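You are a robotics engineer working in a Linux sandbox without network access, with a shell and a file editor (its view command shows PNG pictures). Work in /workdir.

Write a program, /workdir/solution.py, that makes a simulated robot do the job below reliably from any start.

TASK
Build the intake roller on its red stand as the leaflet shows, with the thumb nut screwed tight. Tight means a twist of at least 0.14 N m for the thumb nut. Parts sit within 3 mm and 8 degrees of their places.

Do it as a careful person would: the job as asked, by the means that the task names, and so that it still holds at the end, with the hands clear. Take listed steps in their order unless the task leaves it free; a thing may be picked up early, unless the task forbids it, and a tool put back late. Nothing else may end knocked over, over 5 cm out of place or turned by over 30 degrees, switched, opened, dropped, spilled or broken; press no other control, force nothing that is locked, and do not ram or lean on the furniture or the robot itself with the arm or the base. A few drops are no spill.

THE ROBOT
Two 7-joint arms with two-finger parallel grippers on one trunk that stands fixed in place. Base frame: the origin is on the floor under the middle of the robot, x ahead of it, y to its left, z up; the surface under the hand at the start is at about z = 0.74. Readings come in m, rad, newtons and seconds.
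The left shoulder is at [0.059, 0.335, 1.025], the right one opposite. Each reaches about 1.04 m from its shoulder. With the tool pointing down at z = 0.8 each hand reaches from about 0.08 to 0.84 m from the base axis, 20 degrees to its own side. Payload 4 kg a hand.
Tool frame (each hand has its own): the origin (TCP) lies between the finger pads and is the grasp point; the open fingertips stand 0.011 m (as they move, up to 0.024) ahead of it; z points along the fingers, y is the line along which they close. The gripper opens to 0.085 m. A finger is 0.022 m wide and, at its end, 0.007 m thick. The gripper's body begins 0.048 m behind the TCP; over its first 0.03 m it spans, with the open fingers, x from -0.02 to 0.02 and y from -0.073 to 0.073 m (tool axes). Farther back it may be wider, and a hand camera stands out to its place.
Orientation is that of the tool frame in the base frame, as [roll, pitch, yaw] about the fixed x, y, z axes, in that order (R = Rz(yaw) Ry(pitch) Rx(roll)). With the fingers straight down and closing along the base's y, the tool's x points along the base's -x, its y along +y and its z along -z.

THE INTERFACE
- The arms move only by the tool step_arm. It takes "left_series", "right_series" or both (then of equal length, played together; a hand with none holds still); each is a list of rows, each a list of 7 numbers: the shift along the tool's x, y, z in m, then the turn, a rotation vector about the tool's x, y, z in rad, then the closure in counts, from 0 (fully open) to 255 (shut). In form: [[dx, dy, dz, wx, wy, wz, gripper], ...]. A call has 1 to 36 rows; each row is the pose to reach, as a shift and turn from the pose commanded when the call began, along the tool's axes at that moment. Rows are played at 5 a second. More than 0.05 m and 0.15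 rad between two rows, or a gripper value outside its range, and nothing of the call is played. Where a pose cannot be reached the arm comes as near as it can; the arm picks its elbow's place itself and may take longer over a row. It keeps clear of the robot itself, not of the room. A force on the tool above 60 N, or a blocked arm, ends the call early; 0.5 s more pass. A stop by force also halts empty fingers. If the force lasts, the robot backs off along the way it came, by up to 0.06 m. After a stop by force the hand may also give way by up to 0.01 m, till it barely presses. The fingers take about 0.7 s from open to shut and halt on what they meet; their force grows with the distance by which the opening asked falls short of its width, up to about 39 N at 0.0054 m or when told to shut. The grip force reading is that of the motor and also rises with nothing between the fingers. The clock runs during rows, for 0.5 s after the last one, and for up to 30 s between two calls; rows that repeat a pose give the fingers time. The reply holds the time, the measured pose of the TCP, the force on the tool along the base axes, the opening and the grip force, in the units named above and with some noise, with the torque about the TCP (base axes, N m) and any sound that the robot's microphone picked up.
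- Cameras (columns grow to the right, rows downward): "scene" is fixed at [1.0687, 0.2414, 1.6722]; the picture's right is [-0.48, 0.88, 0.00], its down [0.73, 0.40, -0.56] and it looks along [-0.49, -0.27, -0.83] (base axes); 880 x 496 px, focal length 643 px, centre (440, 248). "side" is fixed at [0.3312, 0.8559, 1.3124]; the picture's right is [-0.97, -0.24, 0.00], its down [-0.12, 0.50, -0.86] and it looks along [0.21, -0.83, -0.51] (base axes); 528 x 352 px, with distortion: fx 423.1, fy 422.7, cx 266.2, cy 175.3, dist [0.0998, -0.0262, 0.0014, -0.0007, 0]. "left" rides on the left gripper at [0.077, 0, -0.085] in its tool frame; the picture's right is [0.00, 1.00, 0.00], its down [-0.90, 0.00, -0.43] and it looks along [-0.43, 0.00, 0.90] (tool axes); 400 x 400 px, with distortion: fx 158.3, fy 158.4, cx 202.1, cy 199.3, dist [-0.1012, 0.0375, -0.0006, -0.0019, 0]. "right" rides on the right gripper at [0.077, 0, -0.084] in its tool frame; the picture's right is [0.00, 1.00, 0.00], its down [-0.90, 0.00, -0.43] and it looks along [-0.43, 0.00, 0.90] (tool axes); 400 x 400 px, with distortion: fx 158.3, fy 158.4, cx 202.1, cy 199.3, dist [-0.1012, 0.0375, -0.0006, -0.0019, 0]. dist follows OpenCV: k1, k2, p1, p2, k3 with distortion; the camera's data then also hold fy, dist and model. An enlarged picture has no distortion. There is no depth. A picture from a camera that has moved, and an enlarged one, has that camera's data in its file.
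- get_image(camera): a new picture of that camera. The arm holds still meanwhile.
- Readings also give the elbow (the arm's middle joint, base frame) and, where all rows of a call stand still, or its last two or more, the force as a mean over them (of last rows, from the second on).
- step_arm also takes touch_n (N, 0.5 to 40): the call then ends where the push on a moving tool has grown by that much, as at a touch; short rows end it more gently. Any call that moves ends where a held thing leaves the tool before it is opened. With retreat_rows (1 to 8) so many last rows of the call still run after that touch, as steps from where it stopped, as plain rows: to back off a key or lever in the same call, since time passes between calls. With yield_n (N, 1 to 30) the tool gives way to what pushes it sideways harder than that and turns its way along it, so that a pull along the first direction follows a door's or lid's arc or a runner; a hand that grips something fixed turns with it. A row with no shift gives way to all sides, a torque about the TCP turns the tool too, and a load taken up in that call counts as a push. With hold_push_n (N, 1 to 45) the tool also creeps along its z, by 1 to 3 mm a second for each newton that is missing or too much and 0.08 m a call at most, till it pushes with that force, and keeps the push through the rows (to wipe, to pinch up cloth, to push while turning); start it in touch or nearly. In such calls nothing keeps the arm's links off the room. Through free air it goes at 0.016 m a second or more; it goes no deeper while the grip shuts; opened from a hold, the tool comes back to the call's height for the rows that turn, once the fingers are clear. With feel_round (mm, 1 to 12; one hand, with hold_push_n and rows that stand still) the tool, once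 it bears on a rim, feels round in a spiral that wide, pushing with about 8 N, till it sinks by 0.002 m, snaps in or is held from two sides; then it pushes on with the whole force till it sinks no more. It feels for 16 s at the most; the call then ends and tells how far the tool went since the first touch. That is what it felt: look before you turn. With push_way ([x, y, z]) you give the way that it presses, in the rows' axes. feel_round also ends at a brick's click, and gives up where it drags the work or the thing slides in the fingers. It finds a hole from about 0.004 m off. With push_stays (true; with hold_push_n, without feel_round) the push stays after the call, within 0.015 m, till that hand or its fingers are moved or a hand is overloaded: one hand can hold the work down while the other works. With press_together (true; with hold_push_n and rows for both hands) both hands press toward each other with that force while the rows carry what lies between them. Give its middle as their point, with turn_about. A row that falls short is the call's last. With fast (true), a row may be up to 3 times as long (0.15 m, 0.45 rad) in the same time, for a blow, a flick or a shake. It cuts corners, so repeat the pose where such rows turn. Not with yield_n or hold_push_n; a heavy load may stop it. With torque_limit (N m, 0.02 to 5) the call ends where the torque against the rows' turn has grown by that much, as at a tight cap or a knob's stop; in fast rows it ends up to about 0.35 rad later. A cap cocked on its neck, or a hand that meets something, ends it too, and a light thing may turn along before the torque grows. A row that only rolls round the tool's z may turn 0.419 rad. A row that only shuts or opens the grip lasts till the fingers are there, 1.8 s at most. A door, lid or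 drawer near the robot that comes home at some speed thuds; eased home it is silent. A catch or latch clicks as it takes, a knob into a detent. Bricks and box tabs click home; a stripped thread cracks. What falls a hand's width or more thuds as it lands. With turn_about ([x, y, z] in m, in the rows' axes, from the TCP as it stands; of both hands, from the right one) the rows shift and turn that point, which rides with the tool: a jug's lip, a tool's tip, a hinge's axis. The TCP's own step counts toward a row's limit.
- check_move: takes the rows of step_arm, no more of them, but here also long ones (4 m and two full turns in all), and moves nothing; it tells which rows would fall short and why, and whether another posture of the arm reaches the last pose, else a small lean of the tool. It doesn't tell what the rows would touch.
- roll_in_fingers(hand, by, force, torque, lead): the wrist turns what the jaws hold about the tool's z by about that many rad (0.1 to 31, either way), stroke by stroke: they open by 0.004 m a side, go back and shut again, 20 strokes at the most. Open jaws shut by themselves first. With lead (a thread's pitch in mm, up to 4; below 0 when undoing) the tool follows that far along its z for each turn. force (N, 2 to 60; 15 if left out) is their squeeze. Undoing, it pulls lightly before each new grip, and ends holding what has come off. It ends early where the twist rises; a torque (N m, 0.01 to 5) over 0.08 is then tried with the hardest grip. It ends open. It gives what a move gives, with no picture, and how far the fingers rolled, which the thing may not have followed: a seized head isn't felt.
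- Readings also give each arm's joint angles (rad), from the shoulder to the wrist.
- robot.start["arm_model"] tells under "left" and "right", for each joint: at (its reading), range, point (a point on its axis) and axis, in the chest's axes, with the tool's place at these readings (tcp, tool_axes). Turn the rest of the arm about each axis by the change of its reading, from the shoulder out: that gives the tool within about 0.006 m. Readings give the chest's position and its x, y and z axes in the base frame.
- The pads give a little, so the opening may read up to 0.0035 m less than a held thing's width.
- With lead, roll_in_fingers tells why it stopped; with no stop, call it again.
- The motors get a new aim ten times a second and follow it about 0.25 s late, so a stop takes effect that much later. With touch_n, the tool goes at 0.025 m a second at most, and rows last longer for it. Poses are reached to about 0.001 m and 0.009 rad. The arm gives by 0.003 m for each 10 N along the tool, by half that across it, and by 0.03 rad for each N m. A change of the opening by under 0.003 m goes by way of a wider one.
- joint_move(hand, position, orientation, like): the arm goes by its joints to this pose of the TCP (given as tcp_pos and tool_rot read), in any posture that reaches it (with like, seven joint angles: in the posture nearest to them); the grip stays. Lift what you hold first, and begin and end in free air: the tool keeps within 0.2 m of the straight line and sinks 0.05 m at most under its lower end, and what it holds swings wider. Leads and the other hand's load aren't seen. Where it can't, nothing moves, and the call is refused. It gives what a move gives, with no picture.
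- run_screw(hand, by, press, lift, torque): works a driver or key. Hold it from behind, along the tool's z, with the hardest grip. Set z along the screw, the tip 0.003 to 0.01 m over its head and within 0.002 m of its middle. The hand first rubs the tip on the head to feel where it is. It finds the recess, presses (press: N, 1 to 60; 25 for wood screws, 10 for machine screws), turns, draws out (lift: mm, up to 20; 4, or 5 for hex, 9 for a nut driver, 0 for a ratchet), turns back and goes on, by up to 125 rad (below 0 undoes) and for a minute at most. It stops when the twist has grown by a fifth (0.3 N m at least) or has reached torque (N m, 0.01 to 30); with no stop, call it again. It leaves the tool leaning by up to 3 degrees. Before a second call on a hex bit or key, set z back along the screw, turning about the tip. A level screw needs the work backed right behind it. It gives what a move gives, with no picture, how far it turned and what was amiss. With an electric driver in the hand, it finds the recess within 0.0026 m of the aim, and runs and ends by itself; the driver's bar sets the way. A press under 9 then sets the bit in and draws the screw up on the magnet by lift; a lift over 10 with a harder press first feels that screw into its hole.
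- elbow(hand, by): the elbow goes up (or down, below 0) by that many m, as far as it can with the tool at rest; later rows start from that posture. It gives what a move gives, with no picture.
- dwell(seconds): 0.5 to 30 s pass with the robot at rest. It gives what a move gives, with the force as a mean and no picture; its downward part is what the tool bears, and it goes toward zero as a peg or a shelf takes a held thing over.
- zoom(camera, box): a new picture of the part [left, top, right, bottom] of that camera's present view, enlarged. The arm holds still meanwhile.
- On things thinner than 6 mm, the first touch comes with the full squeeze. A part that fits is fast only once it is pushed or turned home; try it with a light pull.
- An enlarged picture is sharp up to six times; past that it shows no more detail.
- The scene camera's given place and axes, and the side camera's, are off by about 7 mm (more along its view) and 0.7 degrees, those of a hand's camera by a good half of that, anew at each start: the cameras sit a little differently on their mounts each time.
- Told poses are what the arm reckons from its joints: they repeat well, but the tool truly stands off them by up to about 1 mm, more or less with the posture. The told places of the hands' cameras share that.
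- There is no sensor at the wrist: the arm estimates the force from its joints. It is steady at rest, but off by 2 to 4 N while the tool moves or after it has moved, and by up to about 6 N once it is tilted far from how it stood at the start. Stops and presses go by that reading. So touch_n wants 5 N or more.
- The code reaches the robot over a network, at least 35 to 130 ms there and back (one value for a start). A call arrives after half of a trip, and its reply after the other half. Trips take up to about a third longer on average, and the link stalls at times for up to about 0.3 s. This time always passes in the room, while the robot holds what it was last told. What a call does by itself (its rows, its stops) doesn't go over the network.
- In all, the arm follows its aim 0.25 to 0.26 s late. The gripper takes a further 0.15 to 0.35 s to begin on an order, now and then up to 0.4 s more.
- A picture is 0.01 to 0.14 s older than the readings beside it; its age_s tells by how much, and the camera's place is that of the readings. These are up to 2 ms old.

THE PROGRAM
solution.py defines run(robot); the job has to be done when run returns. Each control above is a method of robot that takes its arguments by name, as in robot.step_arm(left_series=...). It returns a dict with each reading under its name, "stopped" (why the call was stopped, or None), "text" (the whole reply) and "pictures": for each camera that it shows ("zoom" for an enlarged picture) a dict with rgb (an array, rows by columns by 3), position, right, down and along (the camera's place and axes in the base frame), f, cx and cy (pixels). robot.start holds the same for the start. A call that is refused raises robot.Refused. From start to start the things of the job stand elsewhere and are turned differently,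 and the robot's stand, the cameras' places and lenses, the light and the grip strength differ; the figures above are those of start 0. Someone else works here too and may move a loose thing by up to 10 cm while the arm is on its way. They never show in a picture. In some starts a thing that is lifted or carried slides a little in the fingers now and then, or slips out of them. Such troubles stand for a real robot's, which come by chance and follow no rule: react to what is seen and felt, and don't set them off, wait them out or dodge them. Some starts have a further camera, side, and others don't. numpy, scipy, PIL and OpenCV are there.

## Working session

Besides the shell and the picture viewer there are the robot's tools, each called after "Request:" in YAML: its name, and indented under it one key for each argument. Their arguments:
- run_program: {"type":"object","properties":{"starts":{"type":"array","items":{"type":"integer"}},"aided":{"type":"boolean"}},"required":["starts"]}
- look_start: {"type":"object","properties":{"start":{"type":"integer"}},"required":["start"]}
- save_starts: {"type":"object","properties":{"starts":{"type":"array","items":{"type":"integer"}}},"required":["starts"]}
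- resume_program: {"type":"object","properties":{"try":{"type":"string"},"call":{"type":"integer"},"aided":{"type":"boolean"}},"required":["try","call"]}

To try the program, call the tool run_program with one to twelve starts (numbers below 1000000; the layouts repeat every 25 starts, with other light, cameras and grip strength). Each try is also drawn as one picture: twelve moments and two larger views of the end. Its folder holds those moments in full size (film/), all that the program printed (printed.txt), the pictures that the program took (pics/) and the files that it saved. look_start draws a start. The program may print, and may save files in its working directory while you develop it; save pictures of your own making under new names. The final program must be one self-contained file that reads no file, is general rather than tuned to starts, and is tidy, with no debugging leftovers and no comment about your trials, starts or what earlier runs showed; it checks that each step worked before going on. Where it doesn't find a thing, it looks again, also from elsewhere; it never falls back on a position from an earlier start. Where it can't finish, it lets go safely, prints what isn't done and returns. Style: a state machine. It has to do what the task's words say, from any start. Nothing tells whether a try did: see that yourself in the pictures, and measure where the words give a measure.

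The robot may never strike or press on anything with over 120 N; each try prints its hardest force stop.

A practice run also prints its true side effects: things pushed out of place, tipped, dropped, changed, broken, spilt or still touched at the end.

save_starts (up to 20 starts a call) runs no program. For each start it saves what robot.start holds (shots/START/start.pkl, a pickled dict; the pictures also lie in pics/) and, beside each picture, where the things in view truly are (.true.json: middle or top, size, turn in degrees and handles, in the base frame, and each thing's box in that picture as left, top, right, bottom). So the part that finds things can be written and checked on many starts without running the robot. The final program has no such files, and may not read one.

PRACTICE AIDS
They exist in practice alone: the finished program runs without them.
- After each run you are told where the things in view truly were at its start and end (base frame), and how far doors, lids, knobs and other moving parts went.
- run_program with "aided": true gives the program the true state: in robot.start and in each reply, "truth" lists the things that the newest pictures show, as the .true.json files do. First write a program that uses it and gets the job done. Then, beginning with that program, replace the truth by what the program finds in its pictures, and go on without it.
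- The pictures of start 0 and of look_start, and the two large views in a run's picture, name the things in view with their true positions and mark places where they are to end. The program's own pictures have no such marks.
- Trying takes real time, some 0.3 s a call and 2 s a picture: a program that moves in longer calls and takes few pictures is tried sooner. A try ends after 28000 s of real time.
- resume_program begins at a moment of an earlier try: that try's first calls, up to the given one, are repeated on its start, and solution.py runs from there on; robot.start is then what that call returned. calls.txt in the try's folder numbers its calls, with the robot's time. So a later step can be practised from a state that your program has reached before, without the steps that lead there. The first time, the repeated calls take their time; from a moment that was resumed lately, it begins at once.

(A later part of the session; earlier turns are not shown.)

```bash
cd /workdir && cat src/50_world.py src/55_find.py src/60_plan.py
```

```text
# ---------------------------------------------------------------------------- the bench

def box_distance(points, low, high):
    out = np.maximum(np.array(low) - points, points - np.array(high))
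    return np.linalg.norm(np.maximum(out, 0), axis=-1) + np.minimum(out.max(-1), 0)


def rod_distance(points, frame, radius, low, high):
    local = carry(inverse(frame), points)
    flat = np.stack([np.hypot(local[..., 0], local[..., 1]), local[..., 2]], -1)
    return box_distance(flat, (-1, low), (radius, high))


def ball_distance(points, balls):
    return np.min([np.linalg.norm(points - ball[:3], axis=-1) - ball[3] for ball in balls], axis=0)


def part_distance(points, thing):
    kind = thing.kind
    distance = rod_distance(points, thing.pose, kind.radius, -kind.height / 2, kind.height / 2)
    if kind is SHAFT:
        return np.minimum(distance, rod_distance(points, thing.pose, COLLAR_RADIUS, COLLAR_FOOT, COLLAR_TOP))
    return distance


class Bench:
    """What stands where. Board, cradle and leaflet are one set with the stand, and are placed
    from the stand's hub: x towards the leaflet, z up."""

    def __init__(self, hub, arms):
        self.hub, self.arms = hub, arms
        self.loose = []         # things that lie about
        self.built = []         # things on the stand, from the shaft up

    @property
    def wanted(self):
        return LEAFLET_ORDER[len(self.built):]

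    @property
    def shaft(self):
        """The seated shaft's pose."""
        return self.hub @ pose(-COLLAR_FOOT * Z) @ spin(30 * DEG)

    def seat(self, kind):
        """The pose in which the next part comes to rest on the stand."""
        if kind is SHAFT:
            return self.shaft
        stack = COLLAR_TOP + sum(thing.kind.height for thing in self.built[1:])
        return self.shaft @ pose(((SHOULDER + NUT_TRAVEL if kind is NUT else stack) + kind.height / 2) * Z)

    def mouth(self, kind):
        """How far over its seat the next part stands when it begins to enter."""
        rim = self.hub[2, 3] if kind is SHAFT else self.shaft[2, 3] + (STUD_TIP if kind is NUT else SHOULDER)
        return rim - self.seat(kind)[2, 3] + kind.height / 2

    def level(self, point):
        """The height of the surface under a point."""
        local = carry(inverse(self.hub), point)[:2]
        if np.hypot(*local) < STAND_RADIUS:
            return self.hub[2, 3] - PLATE_BELOW_HUB
        on_board = box_distance(local, *BOARD) < 0.004
        return self.hub[2, 3] - (BOARD_BELOW_HUB if on_board else TABLE_BELOW_HUB)

    def from_ground(self, points):
        local = carry(inverse(self.hub), points)
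        board = box_distance(local, (*BOARD[0], -1), (*BOARD[1], -BOARD_BELOW_HUB))
        plate = rod_distance(points, self.hub, STAND_RADIUS, -1, -PLATE_BELOW_HUB)
        return np.min([board, plate, local[..., 2] + TABLE_BELOW_HUB], axis=0)

    def from_tall_things(self, points, arm):
        """Distance from the leaflet, the hub and what is built on it, and the other arm."""
        x, y, z = np.moveaxis(carry(inverse(self.hub), points), -1, 0)
        face = 0.5 * (z + TABLE_BELOW_HUB) - 0.866 * (x - 0.192)
        leaflet = np.max([face, 0.192 - x, abs(y) - 0.213, z - 0.228], axis=0)
        return np.min([leaflet, rod_distance(points, self.hub, HUB.radius, -1, 0),
                       *(part_distance(points, thing) for thing in self.built),
                       *(ball_distance(points, other.bulk) for other in self.arms if other is not arm)], axis=0)

    def from_things(self, points, arm, but=None):
        local = carry(inverse(self.hub), points)
        local[..., 1] = abs(local[..., 1])
        return np.min([self.from_tall_things(points, arm), box_distance(local, *CRADLE_BLOCK),
                       *(part_distance(points, thing) for thing in self.loose if thing is not but)], axis=0)

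    def clearance(self, arm, poses, balls, but=None):
        """For each tool pose: how far the balls are from the ground, and from other things."""
        points = balls[:, :3] @ np.swapaxes(poses[..., :3, :3], -1, -2) + poses[..., None, :3, 3]
        return np.array([self.from_ground(points) - balls[:, 3],
                         self.from_things(points, arm, but) - balls[:, 3]]).min(-1)

    def arm_clearance(self, arm, places):
        """How far the forearm is from the bench and the wrist from the trunk, for joint places."""
        elbow, wrist = places[..., 3, None, :], places[..., 5, None, :]
        forearm = wrist + np.linspace(0, 1, 6)[:, None] * (elbow - wrist)
        room = np.minimum(self.from_ground(forearm), self.from_things(forearm, arm)).min(-1) - 0.06
        return np.minimum(room, wrist[..., 0, 0] - 0.17)


# ---------------------------------------------------------------------------- finding parts

SCAN_ORDER = (GREEN, ORANGE, PULLEY, NUT, BEARING, SHAFT, LONG, SHORT)      # plainest colours first
LOOKALIKES = {SHORT: (BEARING,), LONG: (GREEN, ORANGE)}     # parts whose middle looks like a spacer


def spots(view, colour, radius, level):
    """Places on a level where a roundish patch of a colour shows, the strongest first."""
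    size = 0.85 * radius * view.scale(view.subject)
    patches = cv2.GaussianBlur(view.likeness(colour), (0, 0), size)
    xx, xy, yy = (cv2.Sobel(patches, -1, *order) / 4 for order in ((2, 0), (1, 1), (0, 2)))
    bulge = size ** 2 * (-(xx + yy) / 2 - np.hypot((xx - yy) / 2, xy))      # the lesser curvature
    least = 0.02 if colour == "red" else 0.055                              # the red ring is thin
    peaks = (bulge > least) & (bulge == cv2.dilate(bulge, np.ones((2 * int(size) + 1,) * 2, np.uint8)))
    pixels = np.argwhere(peaks)[np.argsort(-bulge[peaks])][:, ::-1]
    return view.on_level(pixels[view.shows(pixels, size)], level)


def is_news(view, bench, place):
    """Whether the line of sight through a place comes down on the table past all that is known."""
    end = view.on_level(view.project(place), bench.hub[2, 3] - TABLE_BELOW_HUB)
    ray = np.linspace(end, view.eye, 120)[:-12]
    x, y, _ = carry(inverse(bench.hub), end)
    gaps = [bench.from_tall_things(ray, view.arm), *(part_distance(ray, thing) for thing in bench.loose),
            ball_distance(carry(inverse(view.tool), ray), hand_shape(view.arm.width)) - 0.004]
    return -0.37 < x < 0.33 and abs(y) < 0.575 and np.min(gaps) > 0.004


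def resting_height(kind, lean):
    return kind.radius * np.sin(lean) + kind.height / 2 * abs(np.cos(lean))


def resting_poses(bench, kind, place):
    """The ways in which a small part may stand, lean or lie at a place."""
    levels = {bench.level(place + step) for step in circle(kind.radius + 0.01, 0, 8)}
    leans = [(0, 1), (14, 6), (26, 10), (38, 12), (56, 14), (74, 18), (90, 24)]
    leans += [] if kind.reversible else [(180 - lean, count) for lean, count in leans[:-1]]
    poses = []
    for (lean, count), level, twist in itertools.product(leans, levels, (0, 15) if kind is NUT else (0,)):
        for bearing in np.arange(count) * 2 * np.pi / count:
            axes = turn(bearing * Z) @ turn(lean * DEG * Y) @ turn(twist * DEG * Z)
            poses.append(pose((*place[:2], level + resting_height(kind, lean * DEG)), axes))
    return poses


def shaft_poses(view, collar):
    """The ways in which the shaft may lie with its collar at a place: along the strongest lines."""
    ways = circle(1, 0, 720)
    across = np.cross(Z, ways)
    lines = collar + np.linspace(0.02, 0.17, 20)[:, None, None] * ways
    pixels = view.project(lines + np.linspace(-0.01, 0.01, 21)[:, None, None, None] * across)
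    steps = np.diff(sample(view.tone, pixels), axis=0) * view.shows(pixels).all(0)[..., None]
    strength = np.linalg.norm(np.median(steps, axis=1), axis=-1).sum(0)
    return [pose(collar - COLLAR_MIDDLE * ways[i] + rise * Z, axes_along(ways[i], across[i]))
            for i in np.argsort(-strength)[:12] for rise in (-0.004, 0.008, 0.02)]


def rested(view, bench, kind, fit):
    """A fitted pose, set down on the bench."""
    place, axis = fit.pose[:3, 3], fit.pose[:3, 2]
    if kind is SHAFT:
        frame = steadied(view, kind, fit, unit(axis * [1, 1, 0]), bench.hub[2, 3] - CRADLED_BELOW_HUB).pose
        return pose(frame[:3, 3], axes_along(frame[:3, 2], np.cross(Z, frame[:3, 2])))
    ideal = Z if abs(axis[2]) > 0.5 else unit(axis * [1, 1, 0])
    steady = steadied(view, kind, fit, ideal, bench.level(place) + resting_height(kind, np.arccos(ideal[2])))
    if steady is not fit:
        return steady.pose
    foot = place + kind.radius * unit(axis[2] * axis - Z)
    gap, ray = bench.level(foot) + resting_height(kind, lean_of(fit.pose)) - place[2], place - view.eye
    return shifted(fit.pose, ray * gap / ray[2] * (abs(gap) < 0.06 * np.linalg.norm(ray)))


def examine(view, bench, kind, place, reach, guesses):
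    """The thing at a place: one of the kind supposed, a lookalike of it, or None."""
    for other in (*LOOKALIKES.get(kind, ()), kind):
        if view.likeness(FIGURES[other].colour).max() < 0.5:
            continue
        poses = (guesses if other is kind else []) + ([] if other is SHAFT else resting_poses(bench, other, place))
        fit = locate(view, other, poses, reach)
        if (other is SHAFT or fit.colour > 0.2) and fit.edges + 0.2 * fit.colour > 0.7:
            thing = Thing(other, rested(view, bench, other, fit))
            if other is kind or part_distance(place, thing) < 0.005:
                return thing
    return None


def scan(arm, bench, point, half_size):
    """Adds the parts round a point that the bench does not have yet."""
    wide, level = arm.look(point, half_size), bench.hub[2, 3] - 0.02
    for kind in SCAN_ORDER:
        if not {kind, *LOOKALIKES.get(kind, ())} & set(bench.wanted):
            continue
        for place in spots(wide, FIGURES[kind].colour, COLLAR_RADIUS if kind is SHAFT else kind.radius, level):
            if is_news(wide, bench, place):
                view = arm.look(place, 0.2 if kind is SHAFT else 0.05)
                thing = examine(view, bench, kind, place, 0.014, shaft_poses(view, place) if kind is SHAFT else [])
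                bench.loose += [thing] if thing else []


def sight_load(view, holder):
    """The pose of what an arm holds, or None. The pads keep it in the plane between them."""
    kind, tool = holder.load.kind, holder.pose
    expected = tool @ holder.load.pose
    watched = view.arm is not holder

    def between_pads(frame):
        local = inverse(tool) @ frame
        return [5000 * watched * local[1, 3], 500 * local[1, 2]]

    swings = np.arange(-8, 9) * (1.5 if kind is SHAFT else 3) * DEG
    guesses = [tool @ pose(axes=turn(swing * Y)) @ holder.load.pose for swing in swings]
    fit = locate(view, kind, guesses, 0.012, between_pads)
    if not watched:
        fit = steadied(view, kind, fit, expected[:3, 2], expected[2, 3])
    return twin(kind, fit.pose, expected) if fit.edges > 0.5 else None


def sight_shaft(view, bench):
    """The seated shaft's pose, leaning as a view of its tip has it, or None."""
    tip, foot = bench.shaft @ pose(SHOULDER * Z), bench.hub[:3, 3] - 0.01 * Z

    def in_socket(frame):
        local = inverse(tip) @ frame
        return np.r_[30000 * local[2, 3], 3000 * local[:2, 2], 300 * local[1, 0]]

    guesses = [tip, *(shifted(tip, step) for step in circle(0.005, 0, 6))]
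    fit = locate(view, TIP, guesses, 0.003, in_socket, rounds=1)
    axes = axes_along(unit(fit.pose[:3, 3] - foot), tip[:3, 0])
    return pose(fit.pose[:3, 3], axes) @ pose(-SHOULDER * Z) if fit.edges > 0.54 else None


def sight_on_shaft(view, kind, seat, highest):
    """The pose of a part that is seen on the shaft, up to `highest` over its seat, or None."""
    def on_axis(frame):
        local = inverse(seat) @ frame
        return np.r_[2000 * local[:2, 3], 200 * local[:2, 2], 30000 * min(local[2, 3] + 0.003, 0)]

    guesses = [seat @ pose(rise * Z) for rise in np.arange(-0.002, highest + 0.008, 0.002)]
    fit = locate(view, kind, guesses, 0.002, on_axis)
    return twin(kind, fit.pose, seat) if fit.edges + 0.3 * fit.colour > 0.6 else None
# ---------------------------------------------------------------------------- planning

HEADINGS = np.arange(-180, 180, 15) * DEG
TRAVEL_MARGINS, TIGHT_MARGINS = (0.04, 0.012), (0.02, 0.004)    # from the ground, from things
APPROACH, RETREAT = 0.045, 0.06
EYE = np.array([0.077, 0, -0.085])              # about where a hand's camera sits

# For each tilt of the hand against a part's axis: how far the pads' low corner stands past
# that axis, and the cost of such a hold.
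HOLD_TILTS = {0: (-0.011, 1.0), 15: (-0.008, 0.8), 35: (-0.002, 0.5), 54: (0.003, 0.0),
              66: (0.004, 0.5), 78: (0.005, 0.7), 90: (0.0065, 0.7)}


def effort(arm, bench, tours):
    """A cost for each list of poses that the tool goes through from the arm's home: low for easy
    postures, infinite where the arm cannot go."""
    if not len(tours):
        return np.zeros(0)
    paths = [np.concatenate([arm.line(arm.home, stops[0], 14), arm.through([stops[0], *stops], count=3)[2:]])
             for stops in tours]
    joints, slack, places = arm.linkage.follow(arm.home_joints, np.array(paths))
    room = bench.arm_clearance(arm, places[:, 13:]).min(1)
    cost = 4 * np.maximum(0.6 - slack, 0) + 0.15 * np.linalg.norm(joints - arm.home_joints, axis=1)
    return np.where((slack > 0.03) & (room > 0), cost + 15 * np.maximum(0.06 - room, 0), np.inf)


def exits(bench, frame):
    """The ways by which a hand may leave a pose, each a list of poses."""
    back, over = 0.09 * backward(frame), max(bench.hub[2, 3] + 0.27 - frame[2, 3], 0.03) * Z
    away = 0.04 * unit((frame - bench.hub)[:3, 3] * [1, 1, 0])
    steps = ([], [0.04 * Z], [0.1 * Z], [back], [back + 0.06 * Z], [away + 0.06 * Z], [over],
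             [back / 2 + over], [away + over], [0.05 * Z, back + over])
    return [[shifted(frame, step) for step in way] for way in steps]


def route(arm, bench, stops):
    """A free way to the first of some poses, such that the arm can go on through the others,
    or None. Wide margins come first, and the posture that the arm would have from home."""
    balls, rooms, second_best = arm.shape, {}, None

    def room(a, b):
        key = a.tobytes() + b.tobytes()
        if key not in rooms:
            rooms[key] = bench.clearance(arm, arm.line(a, b, shift=0.01), balls).min(1)
        return rooms[key]

    def length(way):
        return sum(apart(a, b)[0] + 0.03 for a, b in zip(way, way[1:]))

    at_ends = bench.clearance(arm, np.array([arm.goal, stops[0]]), balls).min(1) - 0.001
    planned = arm.linkage.follow(arm.home_joints, arm.through([arm.home, *stops])[None])[0][0]
    for margins, between in itertools.product((TRAVEL_MARGINS, TIGHT_MARGINS), ([], [arm.home])):
        margins = np.minimum(margins, at_ends)
        ways = sorted(([arm.goal, *out, *between, *back[::-1], stops[0]]
                       for out in exits(bench, arm.goal) for back in exits(bench, stops[0])), key=length)
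        free = (way for way in ways if all((room(a, b) >= margins).all() for a, b in zip(way, way[1:])))
        for way in itertools.islice(free, 12):
            path = arm.through(way)
            joints, slack, places = arm.linkage.follow(arm.joints, arm.through([*way, *stops[1:]])[None])
            if slack[0] > 0 and bench.arm_clearance(arm, places[0, len(path) // 4:]).min() > -0.01:
                if abs(joints[0] - planned).max() < 1.0:
                    return path
                second_best = path if second_best is None else second_best
    return second_best


def backward(tool):
    """The level direction in which a hand draws back."""
    return unit(np.cross(tool[:3, 1], Z))


def viewpoints(arm, bench, point, distance, tilt, bearing, headings):
    """Tool poses, best first, from which the camera has a free view of a point that lies
    `bearing` off the tool's z, towards the fingers."""
    seen_at = arm.camera[:3, 3] + distance * np.array([-np.sin(bearing), 0, np.cos(bearing)])
    poses = np.array([pose(point - aim(heading, tilt) @ seen_at, aim(heading, tilt)) for heading in headings])
    sight = np.column_stack([np.linspace(arm.camera[:3, 3], seen_at, 12)[:-3], np.full(9, 0.005)])
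    cost = effort(arm, bench, poses[:, None]) + 0.5 * np.arange(len(poses))
    cost += 3 * (bench.clearance(arm, poses, sight)[1] < 0)
    cost[(bench.clearance(arm, poses, hand_shape(OPEN_WIDTH)).T < TRAVEL_MARGINS).any(1)] = np.inf
    return [poses[i] for i in np.argsort(cost) if np.isfinite(cost[i])]


@dataclass
class Hold:
    tool: np.ndarray        # the tool's pose in the part's frame
    width: float
    cost: float


def side_hold(kind, tilt, lift, cost=0):
    """A hold on a part's round, the pads' low corner `lift` over the part's lower end."""
    axes = aim(0, tilt * DEG)
    corner = np.array([HOLD_TILTS[tilt][0], 0, lift - kind.height / 2])
    return Hold(pose(corner - axes @ [-PAD_HALF, 0, fingertip(kind.width)], axes), kind.width, cost)


def end_hold(kind, depth, cost):
    """A hold on a part's two ends, the fingertips `depth` past its axis."""
    return Hold(pose((fingertip(kind.height) - depth) * X, np.column_stack([-Y, Z, -X])), kind.height, cost)


def holds(kind, aside):
    """The ways to hold a part. More of them serve to set it aside than to fit it."""
    if kind is SHAFT:
        return [side_hold(kind, tilt, lift, cost + 15 * abs(lift - 0.079)) for tilt, cost in ((90, 0), (78, 0.3))
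                for lift in (0.059, 0.079, 0.099, 0.125, 0.15, 0.175)]
    best = np.clip(kind.height / 5, 0.002, 0.004)
    lifts = [lift for lift in (best, best + 0.002, best + 0.005, best + 0.01) if lift <= kind.height - 0.005]
    found = [side_hold(kind, tilt, lift, cost + 2 * (lift - best) / (kind.height - lift))
             for tilt, (_, cost) in HOLD_TILTS.items() for lift in lifts]
    if aside:
        found += [end_hold(kind, 0.005, 0.5), end_hold(kind, -0.001, 1)]
        found += [] if kind.reversible else [Hold(FLIP @ hold.tool, hold.width, hold.cost) for hold in found]
    return found


def way_in(grasp):
    """The poses by which a hand comes down to a grasp, in the plane of its pads."""
    up = unit(Z - grasp[2, 1] * grasp[:3, 1])
    return [shifted(grasp, share * APPROACH * up) for share in (1, 0.5, 0.25, 0)]


def way_on(bench, kind, tool, part):
    """For a tool that holds a part on its seat: the poses beside the shaft's tip, with the tip in
    the camera's view past the part, then over the tip, on the seat and drawn back."""
    rise = bench.mouth(kind) + 0.006 + (kind not in (SHAFT, NUT)) * (STUD_TIP - SHOULDER)
    over, back = shifted(tool, rise * part[:3, 2]), backward(tool)
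    eye = carry(tool, EYE) - part[:3, 3]
    slope = (eye @ back + kind.radius) / (eye[2] - kind.height / 2)
    stand_off = max(0.04, kind.radius + 0.01 + slope * (kind.height + 0.022))
    beside = shifted(over, 0.012 * Z if kind is SHAFT else stand_off * back)
    return [beside, over, tool, tool @ pose(-RETREAT * Z)]


def release_width(kind):
    return kind.width + 0.012


@dataclass
class Plan:
    arm: Arm
    thing: Thing
    cost: float
    grasp: np.ndarray       # the tool's pose on the bench
    opening: float          # of the fingers, on their way to the grasp
    width: float            # of the fingers, shut on the part
    held: np.ndarray        # the part's pose in the tool frame
    seat: np.ndarray        # the part's pose where it is to go
    aside: bool             # whether that is a free place on the bench instead of the stand


def room_on_shaft(arm, bench, kind, tours):
    """The hand's least clearance on each of some ways on to the shaft."""
    poses = np.concatenate([tours, np.linspace(tours[:, 1], tours[:, 2], 12, axis=1)[:, 1:-1]], 1)
    return np.min([bench.clearance(arm, poses, hand_shape(width)).min((0, 2))
                   for width in (kind.width, release_width(kind))], axis=0)


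def seats_on_stand(arm, bench, kind, hold):
    """A held part's seat, turned to each of the HEADINGS, and the costs of bringing it there."""
    seats = [bench.seat(kind) @ spin(heading) for heading in HEADINGS]
    tours = np.array([way_on(bench, kind, seat @ hold.tool, seat) for seat in seats])
    free = room_on_shaft(arm, bench, kind, tours) > 0.001
    costs = np.full(len(seats), np.inf)
    costs[free] = effort(arm, bench, tours[free])
    return seats, costs


def seats_aside(arm, bench, kind, hold):
    """Poses, upright or lying, at the freest place on the board, and the costs of setting a
    held part down there and taking it up again."""
    places = carry(bench.hub, [(x, y * arm.sign, -BOARD_BELOW_HUB)
                               for x in (-0.06, 0, 0.06) for y in (0.15, 0.22, 0.29)])
    place = places[bench.from_things(places, arm).argmax()]
    seats, costs = [], []
    for heading, lean in itertools.product(HEADINGS[::2], np.array([0, 90, -90]) * DEG):
        seat = pose(place + resting_height(kind, abs(lean)) * Z, turn(heading * Z) @ turn(lean * Y))
        tool = seat @ hold.tool
        ground, things = bench.clearance(arm, tool, hand_shape(hold.width + 0.016))
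        if comes_from_above(tool) and ground > -0.007 and things > 0.008:
            lift = max(0.001 - ground, 0) * Z
            again = pose(place, aim(heading + np.pi * (lean < 0), 0)) if lean else tool
            seats.append(shifted(seat, lift))
            costs.append(abs(lean) + effort(arm, bench, [[shifted(tool, lift)], [again]]).sum())
    return seats, np.array(costs)


def comes_from_above(tool):
    return tool[2, 2] < -0.35 and abs(tool[2, 1]) < 0.65 and tool[2, 0] > -0.6


def grasps(arm, bench, thing, hold):
    """The free ways to take a thing with a given hold, as (cost, heading, tool pose, opening)."""
    kind, found = thing.kind, []
    for flip, heading in itertools.product([np.eye(4), FLIP][:1 + kind.reversible], HEADINGS):
        grasp = thing.pose @ flip @ spin(heading) @ hold.tool
        across_corners = abs(np.sin(3 * heading)) if kind is SHAFT else 0
        if comes_from_above(grasp):
            found.append((abs(grasp[2, 1]) + 3 * across_corners, heading, grasp))
    if not found:
        return []
    ways = np.array([way_in(grasp) for _, _, grasp in found])
    shut = bench.clearance(arm, ways[:, -1], hand_shape(hold.width), thing)
    results = []
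    for gap, gap_cost in ((0.016, 0), (0.008, 0.5)):
        ground, things = np.minimum(shut, bench.clearance(arm, ways, hand_shape(hold.width + gap), thing).min(2))
        extra = gap_cost + 150 * np.maximum(0.008 - things, 0) + 500 * np.maximum(0.002 - ground, 0)
        results += [(cost + more, heading, grasp, hold.width + gap)
                    for (cost, heading, grasp), more, free in zip(found, extra, (ground > 0.0005) & (things > 0.002))
                    if free]
    return results


def plan_move(arm, bench, thing, bias, aside):
    """The cheapest way for an arm to bring a thing on to the stand, or else aside to where it
    can be gripped better; or None. `bias` gives a further cost of a grasp."""
    kind, best = thing.kind, None
    for hold in sorted(holds(kind, aside), key=lambda hold: hold.cost):
        if best and hold.cost > best.cost - 0.3:
            break
        options = grasps(arm, bench, thing, hold)
        if not options:
            continue
        seats, placing = (seats_aside if aside else seats_on_stand)(arm, bench, kind, hold)
        if not np.isfinite(placing).any():
            continue
        reaching = effort(arm, bench, [way_in(grasp)[::3] for _, _, grasp, _ in options])
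        for (cost, heading, grasp, opening), reach in zip(options, reaching):
            fitting = placing
            if kind.hexagonal and not aside:
                fitting = np.where(abs(np.sin(3 * (HEADINGS - heading))) < 0.01, placing, np.inf)
            cost += hold.cost + reach + fitting.min() + bias(grasp)
            if cost < (best.cost if best else np.inf):
                best = Plan(arm, thing, cost, grasp, opening, hold.width, inverse(spin(heading) @ hold.tool),
                            seats[fitting.argmin()] @ spin(-heading), aside)
    return best


def plan_screwing(arms, bench, nut):
    """The arm and the grasp, as near to straight down as it reaches, for turning the nut."""
    for lean in np.arange(0, 6) * DEG:
        options = []
        for arm in arms:
            outward = unit((nut.place - arm.linkage.points[1]) * [1, 1, 0])
            grip = pose(nut.place, turn(lean * np.cross(outward, Z)))
            tools = [grip @ spin(heading) @ side_hold(NUT, 0, 0.005).tool for heading in HEADINGS]
            costs = effort(arm, bench, [[tool @ pose(-0.015 * Z), tool] for tool in tools])
            options += [(cost, arm, tool) for cost, tool in zip(costs, tools) if np.isfinite(cost)]
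        if options:
            return min(options, key=lambda option: option[0])[1:]
    raise Trouble("the thumb nut is out of reach")
```

```bash
cd /workdir && cat src/70_job.py; cat dev/trace.py
```

```text
# ---------------------------------------------------------------------------- the job

class State(Enum):
    FIND_STAND = auto()
    CALIBRATE = auto()
    SURVEY = auto()
    CHOOSE = auto()
    APPROACH = auto()
    GRIP = auto()
    SET_ASIDE = auto()
    CARRY = auto()
    ALIGN = auto()
    OFFER = auto()
    LOWER = auto()
    RELEASE = auto()
    REGRIP = auto()
    SCREW = auto()
    RECOVER = auto()
    GIVE_UP = auto()
    DONE = auto()


# Heading (for the left arm), tilt and bearing in degrees, and distance.
HUB_VIEWS = ((-75, 10, 10, 0.38), (70, 20, 30, 0.19), (-100, 54, 40, 0.18), (-90, 35, -10, 0.2), (-10, 54, 15, 0.21))
# Shifts in mm and turns in degrees with which a part that catches is offered again.
NUDGES = ((0, 0, 0), (0, 0, 0), (1.4, 0, 3), (-1.4, 0, -3), (0.7, 1.2, -3), (-0.7, -1.2, 3), (-0.7, 1.2, 5), (0.7, -1.2, -5))
LIGHT_TOUCH, TOUCH = 6, 10
SEATED, TIGHT_TWIST = 0.0035, 0.2
AWKWARD = 5             # the cost of a move over which a part may better be set aside first
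MOST_SETBACKS = 8       # with any one part


class Job:
    """Each state's method does one step, checks it and gives the next state."""

    def __init__(self, robot):
        self.link = Link(robot)
        self.arms = [Arm(self.link, side) for side in ("left", "right")]
        self.bench = Bench(pose((0.62, 0, TABLE_GUESS + TABLE_BELOW_HUB)), self.arms)
        self.calibrated = False
        self.plan = None
        self.bad_grasps = []
        self.setbacks = self.surveys = self.offers = 0

    def run(self, state=State.FIND_STAND):
        while state is not State.DONE:
            try:
                state = getattr(self, state.name.lower())()
            except Trouble as trouble:
                print(f"{state.name}: {trouble}")
                state = State.RECOVER if self.bear_setback() else State.GIVE_UP

    # ------------------------------------------------------------------------ moves

    def travel(self, arm, stops):
        path = route(arm, self.bench, stops)
        if path is None and apart(arm.goal, arm.home)[0] > 0.01 and not arm.load:
            self.go_home(arm)
            path = route(arm, self.bench, stops)
        if path is None:
            self.bad_grasps += [self.plan.grasp] if self.plan else []
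            raise Trouble(f"the {arm.side} hand has no free way")
        if not arm.play(path):
            if arm.load:
                self.check_load()
            raise Trouble(f"the {arm.side} hand was stopped on its way")

    def go_home(self, arm):
        if apart(arm.goal, arm.home)[0] > 0.01:
            path = route(arm, self.bench, [arm.home])
            if path is None or not arm.play(path):
                arm.slide(shifted(arm.goal, max(arm.home[2, 3] + 0.03 - arm.goal[2, 3], 0) * Z))
        if abs(arm.joints - arm.home_joints).max() > 0.2 or apart(arm.pose, arm.goal)[0] > 0.0025:
            arm.reset()

    def take_viewpoint(self, arm, point, distance, tilt, bearing, headings):
        """Tells whether the hand got to a place from which it sees the point."""
        options = viewpoints(arm, self.bench, point, distance, tilt * DEG, bearing * DEG, np.array(headings) * DEG)
        if options:
            self.travel(arm, options[:1])
        return bool(options)

    def take_station(self, arm, point):
        """Brings a camera high over a point of the table; from another side in each survey."""
        tilt, bearing, heading = ((10, 10, -90), (25, 10, -60), (20, 0, -30))[self.surveys % 3]
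        return self.take_viewpoint(arm, point, 0.41, tilt, bearing, (heading + np.array([0, 15, -15, 30])) * arm.sign)

    def bias(self, grasp):
        return sum(3 for bad in self.bad_grasps if (np.array(apart(bad, grasp)) < (0.015, 0.3)).all())

    def bias_from_here(self, grasp):
        return self.bias(grasp) + 2 * apart(grasp, self.plan.arm.goal)[1]

    def put_down(self, arm, tool):
        """Sets the load on the bench, with the tool at a pose."""
        self.travel(arm, [shifted(tool, APPROACH * Z), tool])
        arm.slide(tool, shift=0.005, touch_n=TOUCH)
        arm.load = None
        arm.open_to(self.plan.opening)
        arm.slide(way_in(arm.goal)[0], shift=0.015)

    def roll(self, arm, most, twist):
        """Rolls the nut in the fingers by up to `most` rad; tells whether the twist was reached."""
        for _ in range(round(most / 15)):
            reply = self.link.call("roll_in_fingers", hand=arm.side, by=15, force=15, torque=twist, lead=PITCH_MM)
            arm.goal = arm.pose
            if reply["stopped"]:
                return "torque asked for" in reply["stopped"]
        return False

    # ------------------------------------------------------------------------ checks

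    @property
    def other_arm(self):
        return next(arm for arm in self.arms if arm is not self.plan.arm)

    @property
    def holding(self):
        return abs(self.plan.arm.width - self.plan.width) < 0.0035

    @property
    def rise(self):
        """How far the held part is over its seat."""
        arm = self.plan.arm
        return (arm.pose @ arm.load.pose - self.plan.seat)[2, 3]

    @property
    def safe_depth(self):
        """How far the held part must have entered to be past its lead-in."""
        return 0.012 if self.plan.thing.kind is SHAFT else 0.005

    def bear_setback(self):
        """Counts a setback; tells whether to go on."""
        self.setbacks += 1
        return self.setbacks < MOST_SETBACKS

    def check_load(self):
        self.link.rest()
        if not self.holding:
            raise Trouble(f"the {self.plan.thing.kind.name} has left the fingers")

    def measure_load(self):
        """Looks how the part sits in the fingers; the shaft is measured against the hub."""
        arm, hub = self.plan.arm, self.bench.hub
        self.check_load()
        if arm.load.kind is SHAFT:
            view = self.other_arm.look(hub[:3, 3] + 0.04 * Z, 0.06)
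            seen = sight_hub(view, hub)
            if seen is not None:
                view.tool = shifted(view.tool, hub[:3, 3] - view.on_level(view.project(seen[:3, 3]), hub[2, 3]))
        else:
            view = arm.look(carry(arm.pose, arm.load.place), arm.load.kind.radius + 0.015)
        seen = sight_load(view, arm)
        if seen is not None:
            arm.load.pose = inverse(arm.pose) @ seen

    def find_on_shaft(self, arm, kind, seat, highest):
        """A part's pose on the shaft, or None. Unless it is plainly on its seat, it is looked at
        from the side as well."""
        middle = carry(seat, (COLLAR_MIDDLE if kind is SHAFT else highest / 2) * Z)
        half_size = kind.radius + 0.02 + highest / 2
        seen = sight_on_shaft(arm.look(middle, half_size), kind, seat, highest)
        if seen is None or abs(seen - seat)[2, 3] > SEATED:
            headings = arm.angles(arm.goal)[0] / DEG + np.array([0, 20, -20, 40, -40])
            if self.take_viewpoint(arm, middle, 0.18 + highest / 2, 66, 10, headings):
                seen = sight_on_shaft(arm.look(middle, half_size), kind, seat, highest)
        return seen

    # ------------------------------------------------------------------------ states

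    def find_stand(self):
        level = self.bench.hub[2, 3]
        for arm in self.arms:
            arm.reset()
        for side_step, arm in itertools.product((0.12, 0.4), self.arms):
            point = np.array([0.58, side_step * arm.sign, TABLE_GUESS])
            if self.take_station(arm, point):
                for place in spots(arm.look(point, 0.3), "maroon", STAND_RADIUS, level):
                    view = arm.look(place, 0.07)
                    hub = sight_hub(view, pose(place))
                    if hub is not None:
                        self.bench.hub = pose(view.on_level(view.project(hub[:3, 3]), level))
                        return State.CALIBRATE
            self.go_home(arm)
        self.surveys += 1
        raise Trouble("the stand is not in sight")

    def calibrate(self):
        """Views of the hub from several sides give its pose and how each camera sits."""
        sightings, hub = [], self.bench.hub
        for arm in sorted(self.arms, key=lambda arm: -apart(arm.goal, arm.home)[0]):
            seen = []
            for heading, tilt, bearing, distance in HUB_VIEWS:
                headings = (heading + np.array([0, -15, 15, -30])) * arm.sign
                if self.take_viewpoint(arm, hub[:3, 3], distance, tilt, bearing, headings):
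                    view = arm.look(hub[:3, 3], 0.04)
                    seen.append((view, sight_hub(view, hub)))
            seen = [(view, frame) for view, frame in seen if frame is not None]
            if len(seen) < 3:
                raise Trouble(f"the {arm.side} camera does not make out the stand's hub")
            sightings += seen
            self.go_home(arm)
        self.bench.hub, self.calibrated = calibrate(sightings, hub), True
        return State.SURVEY

    def survey(self):
        bench = self.bench
        bench.loose = []
        for arm in self.arms:
            for side_step in (0.40, 0.13):
                middle = np.array([0.58, bench.hub[1, 3] + side_step * arm.sign, TABLE_GUESS])
                if self.take_station(arm, middle):
                    for ahead in (0.02, -0.17, 0.21):
                        scan(arm, bench, middle + ahead * X, 0.19)
            self.go_home(arm)
        self.surveys += 1
        if not any(thing.kind is bench.wanted[0] for thing in bench.loose):
            raise Trouble(f"no {bench.wanted[0].name} is in sight")
        return State.CHOOSE

    def choose(self):
        for arm in self.arms:
            self.go_home(arm)
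        kind = self.bench.wanted[0]
        things = [thing for thing in self.bench.loose if thing.kind is kind]
        if not things:
            return State.SURVEY
        plans = []
        for aside in (False, True):
            if not aside or (kind is not SHAFT and all(plan.cost > AWKWARD for plan in plans)):
                plans += filter(None, (plan_move(arm, self.bench, thing, self.bias, aside)
                                       for thing in things for arm in self.arms))
        if not plans:
            raise Trouble(f"the {kind.name} cannot be gripped where it lies")
        self.plan = min(plans, key=lambda plan: plan.cost + 2 * plan.aside)
        return State.APPROACH

    def approach(self):
        """Goes over the part, looks at it and its neighbours afresh, and settles the grasp."""
        bench, arm, thing = self.bench, self.plan.arm, self.plan.thing
        kind = thing.kind
        arm.open_to(self.plan.opening)
        self.travel(arm, way_in(self.plan.grasp)[::3])
        view = arm.look(thing.place, max(kind.radius, kind.height / 2) + 0.018)
        seen = examine(view, bench, kind, thing.place, 0.01, [thing.pose])
        seen = seen if seen and seen.kind is kind else None
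        if seen:
            thing.pose = twin(kind, seen.pose, thing.pose)
        else:
            bench.loose.remove(thing)
        scan(arm, bench, thing.place, 0.13)
        plan = seen and plan_move(arm, bench, thing, self.bias_from_here, self.plan.aside)
        if not plan:
            return State.CHOOSE if self.bear_setback() else State.GIVE_UP
        if plan.opening != self.plan.opening:
            arm.open_to(plan.opening)
        self.plan = plan
        return State.GRIP

    def grip(self):
        plan, arm, kind = self.plan, self.plan.arm, self.plan.thing.kind
        way = way_in(plan.grasp)[::3]
        self.travel(arm, way)
        self.bad_grasps.append(plan.grasp)
        arm.slide(plan.grasp, shift=0.005, touch_n=TOUCH)
        if apart(arm.pose, plan.grasp)[0] < 0.004:
            arm.open_to(0)
            if self.holding:
                self.bad_grasps.pop()
                self.bench.loose.remove(plan.thing)
                arm.load = Thing(kind, plan.held)
                arm.slide(shifted(arm.goal, APPROACH * Z), shift=0.015)
                return State.SET_ASIDE if plan.aside else State.CARRY
            arm.open_to(plan.opening)
        arm.slide(way[0], shift=0.015)
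        raise Trouble(f"the {kind.name} was not gripped")

    def set_aside(self):
        """Puts a part that lay awkwardly on a free place, upright or on its side."""
        plan = self.plan
        self.check_load()
        self.put_down(plan.arm, plan.seat @ inverse(plan.held))
        self.bench.loose.append(Thing(plan.thing.kind, plan.seat))
        return State.CHOOSE if self.bear_setback() else State.GIVE_UP

    def carry(self):
        """Brings the part beside the shaft's tip; the other hand comes to watch the shaft itself."""
        arm, seat = self.plan.arm, self.plan.seat
        self.check_load()
        self.travel(arm, way_on(self.bench, arm.load.kind, seat @ inverse(arm.load.pose), seat))
        if arm.load.kind is SHAFT:
            across = arm.angles(arm.goal)[0] / DEG + np.array([90, 105, 120, 135]) * arm.sign
            self.take_viewpoint(self.other_arm, self.bench.hub[:3, 3] + 0.04 * Z, 0.22, 54, 10, across)
        return State.ALIGN

    def align(self):
        """Measures the part in the fingers and the shaft's tip with the same camera."""
        bench, arm = self.bench, self.plan.arm
        kind, shaft = arm.load.kind, bench.shaft
        self.measure_load()
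        if kind is not SHAFT:
            shaft = sight_shaft(arm.look(carry(shaft, SHOULDER * Z), 0.02), bench)
            if shaft is None:
                raise Trouble("the shaft's tip is not in its place")
        self.plan.seat = twin(kind, shaft @ inverse(bench.shaft) @ bench.seat(kind), arm.pose @ arm.load.pose)
        self.offers = 0
        return State.OFFER

    def offer(self):
        """Enters the part with a light touch; one that catches is offered again, a little aside."""
        bench, arm, seat = self.bench, self.plan.arm, self.plan.seat
        kind, (x, y, angle) = arm.load.kind, NUDGES[self.offers]
        tool = shifted(seat, np.array([x, y, 0]) / 1000) @ spin(angle * DEG) @ inverse(arm.load.pose)
        beside, over, _, _ = way_on(bench, kind, tool, seat)
        if not self.offers:
            if room_on_shaft(arm, bench, kind, np.array([[beside, over, tool]]))[0] < -0.003:
                raise Trouble(f"the {kind.name} has turned too far in the fingers")
            arm.slide(over, shift=0.02)
        mouth, depth = bench.mouth(kind), self.safe_depth
        high, near, deep = (shifted(tool, (mouth + rise) * seat[:3, 2]) for rise in (0.005, 0.002, -depth - 0.002))
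        if arm.play(arm.through([arm.goal, high, near], shift=0.004), touch_n=TOUCH):
            drift = (arm.pose - near)[:3, 3] * [1, 1, 0]
            arm.play(arm.through([near, shifted(near, -drift), shifted(deep, -drift)], shift=0.0015),
                     touch_n=LIGHT_TOUCH if kind is NUT else TOUCH)
        if not self.holding:
            return State.RELEASE
        if self.rise < mouth - depth:
            return State.LOWER
        self.offers += 1
        if self.offers < len(NUDGES):
            arm.slide(shifted(arm.goal, 0.005 * Z))
            self.measure_load()
            return State.OFFER
        if kind not in (SHAFT, NUT) and self.rise < mouth + 0.003:
            return State.RELEASE        # lifting a part that is wedged would draw the shaft out
        arm.slide(over, shift=0.01)
        arm.slide(beside, shift=0.02)
        raise Trouble(f"the {kind.name} does not go on")

    def lower(self):
        """Guides the part down to its seat, for as long as it gives."""
        arm, kind = self.plan.arm, self.plan.arm.load.kind
        seat = self.plan.seat = twin(kind, self.bench.seat(kind), arm.pose @ arm.load.pose)
        before = np.inf
        while self.rise < before - 0.002 and self.holding:
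            before = self.rise
            arm.slide(shifted(seat @ inverse(arm.load.pose), -0.005 * Z), shift=0.005, touch_n=TOUCH)
            if self.rise < SEATED:
                break
        return State.RELEASE

    def release(self):
        """Lets go, draws back and looks where the part is on the shaft."""
        bench, arm = self.bench, self.plan.arm
        kind, rise, seat = arm.load.kind, max(self.rise, 0), self.bench.seat(arm.load.kind)
        self.plan.held, arm.load = arm.load.pose, None
        arm.slide(shifted(arm.goal, (arm.pose - arm.goal)[2, 3] * Z))
        arm.open_to(release_width(kind))
        arm.slide(arm.goal @ pose(-RETREAT * Z), shift=0.02)
        seen = self.find_on_shaft(arm, kind, seat, rise)
        if seen is None:
            raise Trouble(f"the {kind.name} is not on the stand")
        if seen[2, 3] > seat[2, 3] + SEATED:
            self.plan.thing.pose = twin(kind, seen, self.plan.seat)
            return State.REGRIP if self.bear_setback() else State.GIVE_UP
        bench.built.append(Thing(kind, seat))
        self.setbacks, self.bad_grasps = 0, []
        return State.CHOOSE if bench.wanted else State.SCREW

    def regrip(self):
        """Takes hold again of a part that hangs over its seat."""
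        arm, thing = self.plan.arm, self.plan.thing
        kind, seat = thing.kind, self.plan.seat
        grasp = shifted(seat, (thing.pose - seat)[2, 3] * Z) @ inverse(self.plan.held)
        self.travel(arm, [grasp @ pose(-RETREAT * Z), grasp])
        if arm.slide(grasp, shift=0.005, touch_n=TOUCH):
            arm.open_to(0)
        arm.load = Thing(kind, inverse(arm.pose) @ thing.pose)
        if not self.holding:
            return State.RELEASE
        if self.rise < self.bench.mouth(kind) - self.safe_depth:
            return State.LOWER
        beside, over, _, _ = way_on(self.bench, kind, seat @ inverse(self.plan.held), seat)
        arm.slide(over, shift=0.01)
        arm.slide(beside, shift=0.02)
        return State.ALIGN

    def screw(self):
        """Turns the nut till the twist is there, and looks whether it has come right down."""
        bench, nut = self.bench, self.bench.built[-1]
        for arm in self.arms:
            self.go_home(arm)
        arm, grasp = plan_screwing(self.arms, bench, nut)
        arm.open_to(release_width(NUT))
        self.travel(arm, [grasp @ pose(-0.015 * Z), grasp])
        tight = arm.slide(grasp, shift=0.005, touch_n=TOUCH) and self.roll(arm, 60, TIGHT_TWIST)
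        arm.open_to(release_width(NUT))
        arm.slide(arm.goal @ pose(-0.02 * Z))
        seat = shifted(bench.seat(NUT), -NUT_TRAVEL * Z)
        seen = self.find_on_shaft(arm, NUT, seat, NUT_TRAVEL)
        if seen is None:
            bench.built.pop()
            raise Trouble("the thumb nut is not on the stud")
        nut.pose = shifted(seat, (seen - seat)[2, 3] * Z)
        if not tight or seen[2, 3] > seat[2, 3] + SEATED:
            raise Trouble("the thumb nut has not come tight")
        self.go_home(arm)
        print("The roller is built and the thumb nut is tight.")
        return State.DONE

    def recover(self):
        """Puts back what is held, clears the hands and looks over the bench again."""
        self.let_go()
        if not self.calibrated:
            return State.FIND_STAND
        return State.SURVEY if self.bench.wanted else State.SCREW

    def let_go(self):
        self.link.rest()
        for arm in self.arms:
            if arm.load and arm.width > 0.005:
                self.put_down(arm, self.plan.grasp)
            arm.load = None
        for arm in self.arms:
            self.go_home(arm)

    def give_up(self):
        try:
            self.let_go()
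        except Trouble as trouble:
            print(f"The hands could not be cleared: {trouble}")
        left = [f"fit the {kind.name}" for kind in self.bench.wanted] + ["screw the thumb nut tight"]
        print("Not done: " + ", ".join(left) + ".")
        return State.DONE


def run(robot):
    Job(robot).run()
# ---- development tracing (not part of the final program)
import pickle as _pk, time as _tm, traceback as _tb, os as _os
_G=dict(t0=_tm.time(),views=[],job=None,state='',n=0)
def _log(*a):
    with open('log.txt','a') as f: print(*a,file=f)
def _f(v,d=1): return np.array2string(np.round(np.asarray(v,float),d),separator=',',suppress_small=True,max_line_width=300).replace(' ','')
_call=Link.call
def _lcall(self,control,**kw):
    _G['n']+=1
    r=_call(self,control,**kw)
    if control not in('zoom','dwell'):
        side=kw.get('hand') or ('left' if 'left_series' in kw else 'right'); R=self.readings
        extra=[l[:230] for l in r['text'].split('\n') if not l.startswith(('left_','right_','chest','clock','stopped','truth')) and l.strip() and 'joints allow a turn' not in l]
        _log('  #%d'%_G['n'],control[:5],side[0],len(kw.get(side+'_series',[])),'t',R['clock'],_f(np.array(R[side+'_tcp_pos'])*1000),'F',_f(R[side+'_ft_force'],0),'w %.1f'%(1000*R[side+'_width']),'q',_f(R[side+'_joint angles'],2),r['stopped'] or '',extra or '')
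    return r
Link.call=_lcall
_look=Arm.look
def _alook(self,point,half):
    v=_look(self,point,half); pic=dict(self.link.readings['pictures']['zoom'])
    v.no=len(_G['views'])
    _G['views'].append(dict(state=_G['state'],side=self.side,pic=pic,tool=self.pose,point=np.array(point),half=half,mount=self.mount,err=self.mount_error,grey=self.grey,width=self.width,fits=[],call=_G['n'],
        load=(self.load.kind.name,self.load.pose) if self.load else None,built=len(_G['job'].bench.built),hub=_G['job'].bench.hub,truth=self.link.readings.get('truth')))
    return v
Arm.look=_alook
_locate=locate
def locate(view,kind,guesses,reach,*a,**k):
    fit=_locate(view,kind,guesses,reach,*a,**k)
    _G['views'][view.no]['fits'].append((kind.name,fit.pose,fit.edges,fit.colour,guesses[0]))
    _log('  fit v%d'%view.no,kind.name,'e %.2f c %.2f s %.0f'%(fit.edges,fit.colour,fit.score),_f(fit.pose[:3,3]*1000),'lean %.1f'%(lean_of(fit.pose)/DEG))
    return fit
def _wrap(name,show):
    fn=globals()[name]
    def g(*a):
        r=fn(*a); _log('  '+name,show(r,*a)); return r
    globals()[name]=g
def _rel(a,b):
    return 'None' if b is None else '%s %s'%(_f((b-a)[:3,3]*1000),_f(turn_of(b[:3,:3]@a[:3,:3].T)/DEG))
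_wrap('sight_load',lambda r,v,h:_rel(h.pose@h.load.pose,r))
_wrap('sight_shaft',lambda r,v,b:_rel(b.shaft@pose(SHOULDER*Z),None if r is None else r@pose(SHOULDER*Z)))
_wrap('sight_on_shaft',lambda r,v,k,s,h:'%s touch %.1f'%(_rel(s,r),h*1000))
_wrap('calibrate',lambda r,s,h:'%s yaw %.2f n %d'%(_f(r[:3,3]*1000),r[1,0]/DEG,len(s)))
def _state(name):
    fn=getattr(Job,name)
    def g(self):
        _G['job']=self; _G['state']=name; b=self.bench; p=self.plan
        _log(name.upper(),b.wanted[0].name if b.wanted else '','real %.0f'%(_tm.time()-_G['t0']),'call',_G['n'],
             '%s cost %.1f tilt %.0f head %.0f>%.0f open %.0f'%(p.arm.side,p.cost,np.arccos(-p.held[2,2])/DEG,p.arm.angles(p.grasp)[0]/DEG,p.arm.angles(p.seat@inverse(p.held))[0]/DEG,p.opening*1000) if name in('approach','grip') else '')
        if name in('offer','lower','release') and p.arm.load: _log('  rise %.1f mouth %.1f'%(1000*self.rise,1000*b.mouth(p.arm.load.kind)),'track',_f((p.arm.pose-p.arm.goal)[:3,3]*1000))
        _save(self,name)
        if name=='choose':
            _pk.dump(_G['views'],open('views.pkl','wb'))
            if len(b.built)>=STOP_AT: return State.DONE
        try: r=fn(self)
        except Trouble as e: _log('TROUBLE',e); raise
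        if name=='survey': _log('  loose',[(t.kind.name[:5],_f(t.place*1000,0),round(lean_of(t.pose)/DEG)) for t in b.loose])
        return r
    setattr(Job,name,g)
for _s in State:
    if _s is not State.DONE: _state(_s.name.lower())
STOP_AT=99; RESUME=None
import io as _io
_NAMED={k:v for k,v in list(globals().items()) if isinstance(v,Kind) or (isinstance(v,type) and v in(Job,Link,Arm,Linkage,Bench,Thing,Plan))}
def _save(job,name):
    class P(_pk.Pickler):
        def persistent_id(s,o):
            if o is job.link.robot: return 'robot'
            if o is job.link.readings: return 'readings'
            if isinstance(o,(Kind,type)): return next((k for k,v in _NAMED.items() if v is o),None)
    f=_io.BytesIO(); lens=[a.lens for a in job.arms]
    for a in job.arms: a.lens=dict(a.lens,rgb=np.zeros(a.lens['rgb'].shape[:2]+(0,),np.uint8))
    P(f).dump(job)
    for a,l in zip(job.arms,lens): a.lens=l
    with open('states.pkl','ab') as o: _pk.dump((_G['n'],name,f.getvalue()),o)
def _load(robot,run,call,state=None):
    readings=dict(robot.start)
    class U(_pk.Unpickler):
        def persistent_load(s,k): return robot if k=='robot' else readings if k=='readings' else _NAMED[k]
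    with open('/workdir/runs/%s/states.pkl'%run,'rb') as f:
        while True:
            n,name,data=_pk.load(f)
            if n==call: break
    _G['n']=n
    return U(_io.BytesIO(data)).load(),State[(state or name).upper()]
def run(robot):
    try:
        if RESUME:
            job,state=_load(robot,*RESUME); HOOK(job); job.run(state)
        else: Job(robot).run()
    except Exception: _log(_tb.format_exc()); print('CRASH',_tb.format_exc()[-200:])
    finally: _pk.dump(_G['views'],open('views.pkl','wb')); _log('END real %.0f'%(_tm.time()-_G['t0']))
def HOOK(job): pass
```

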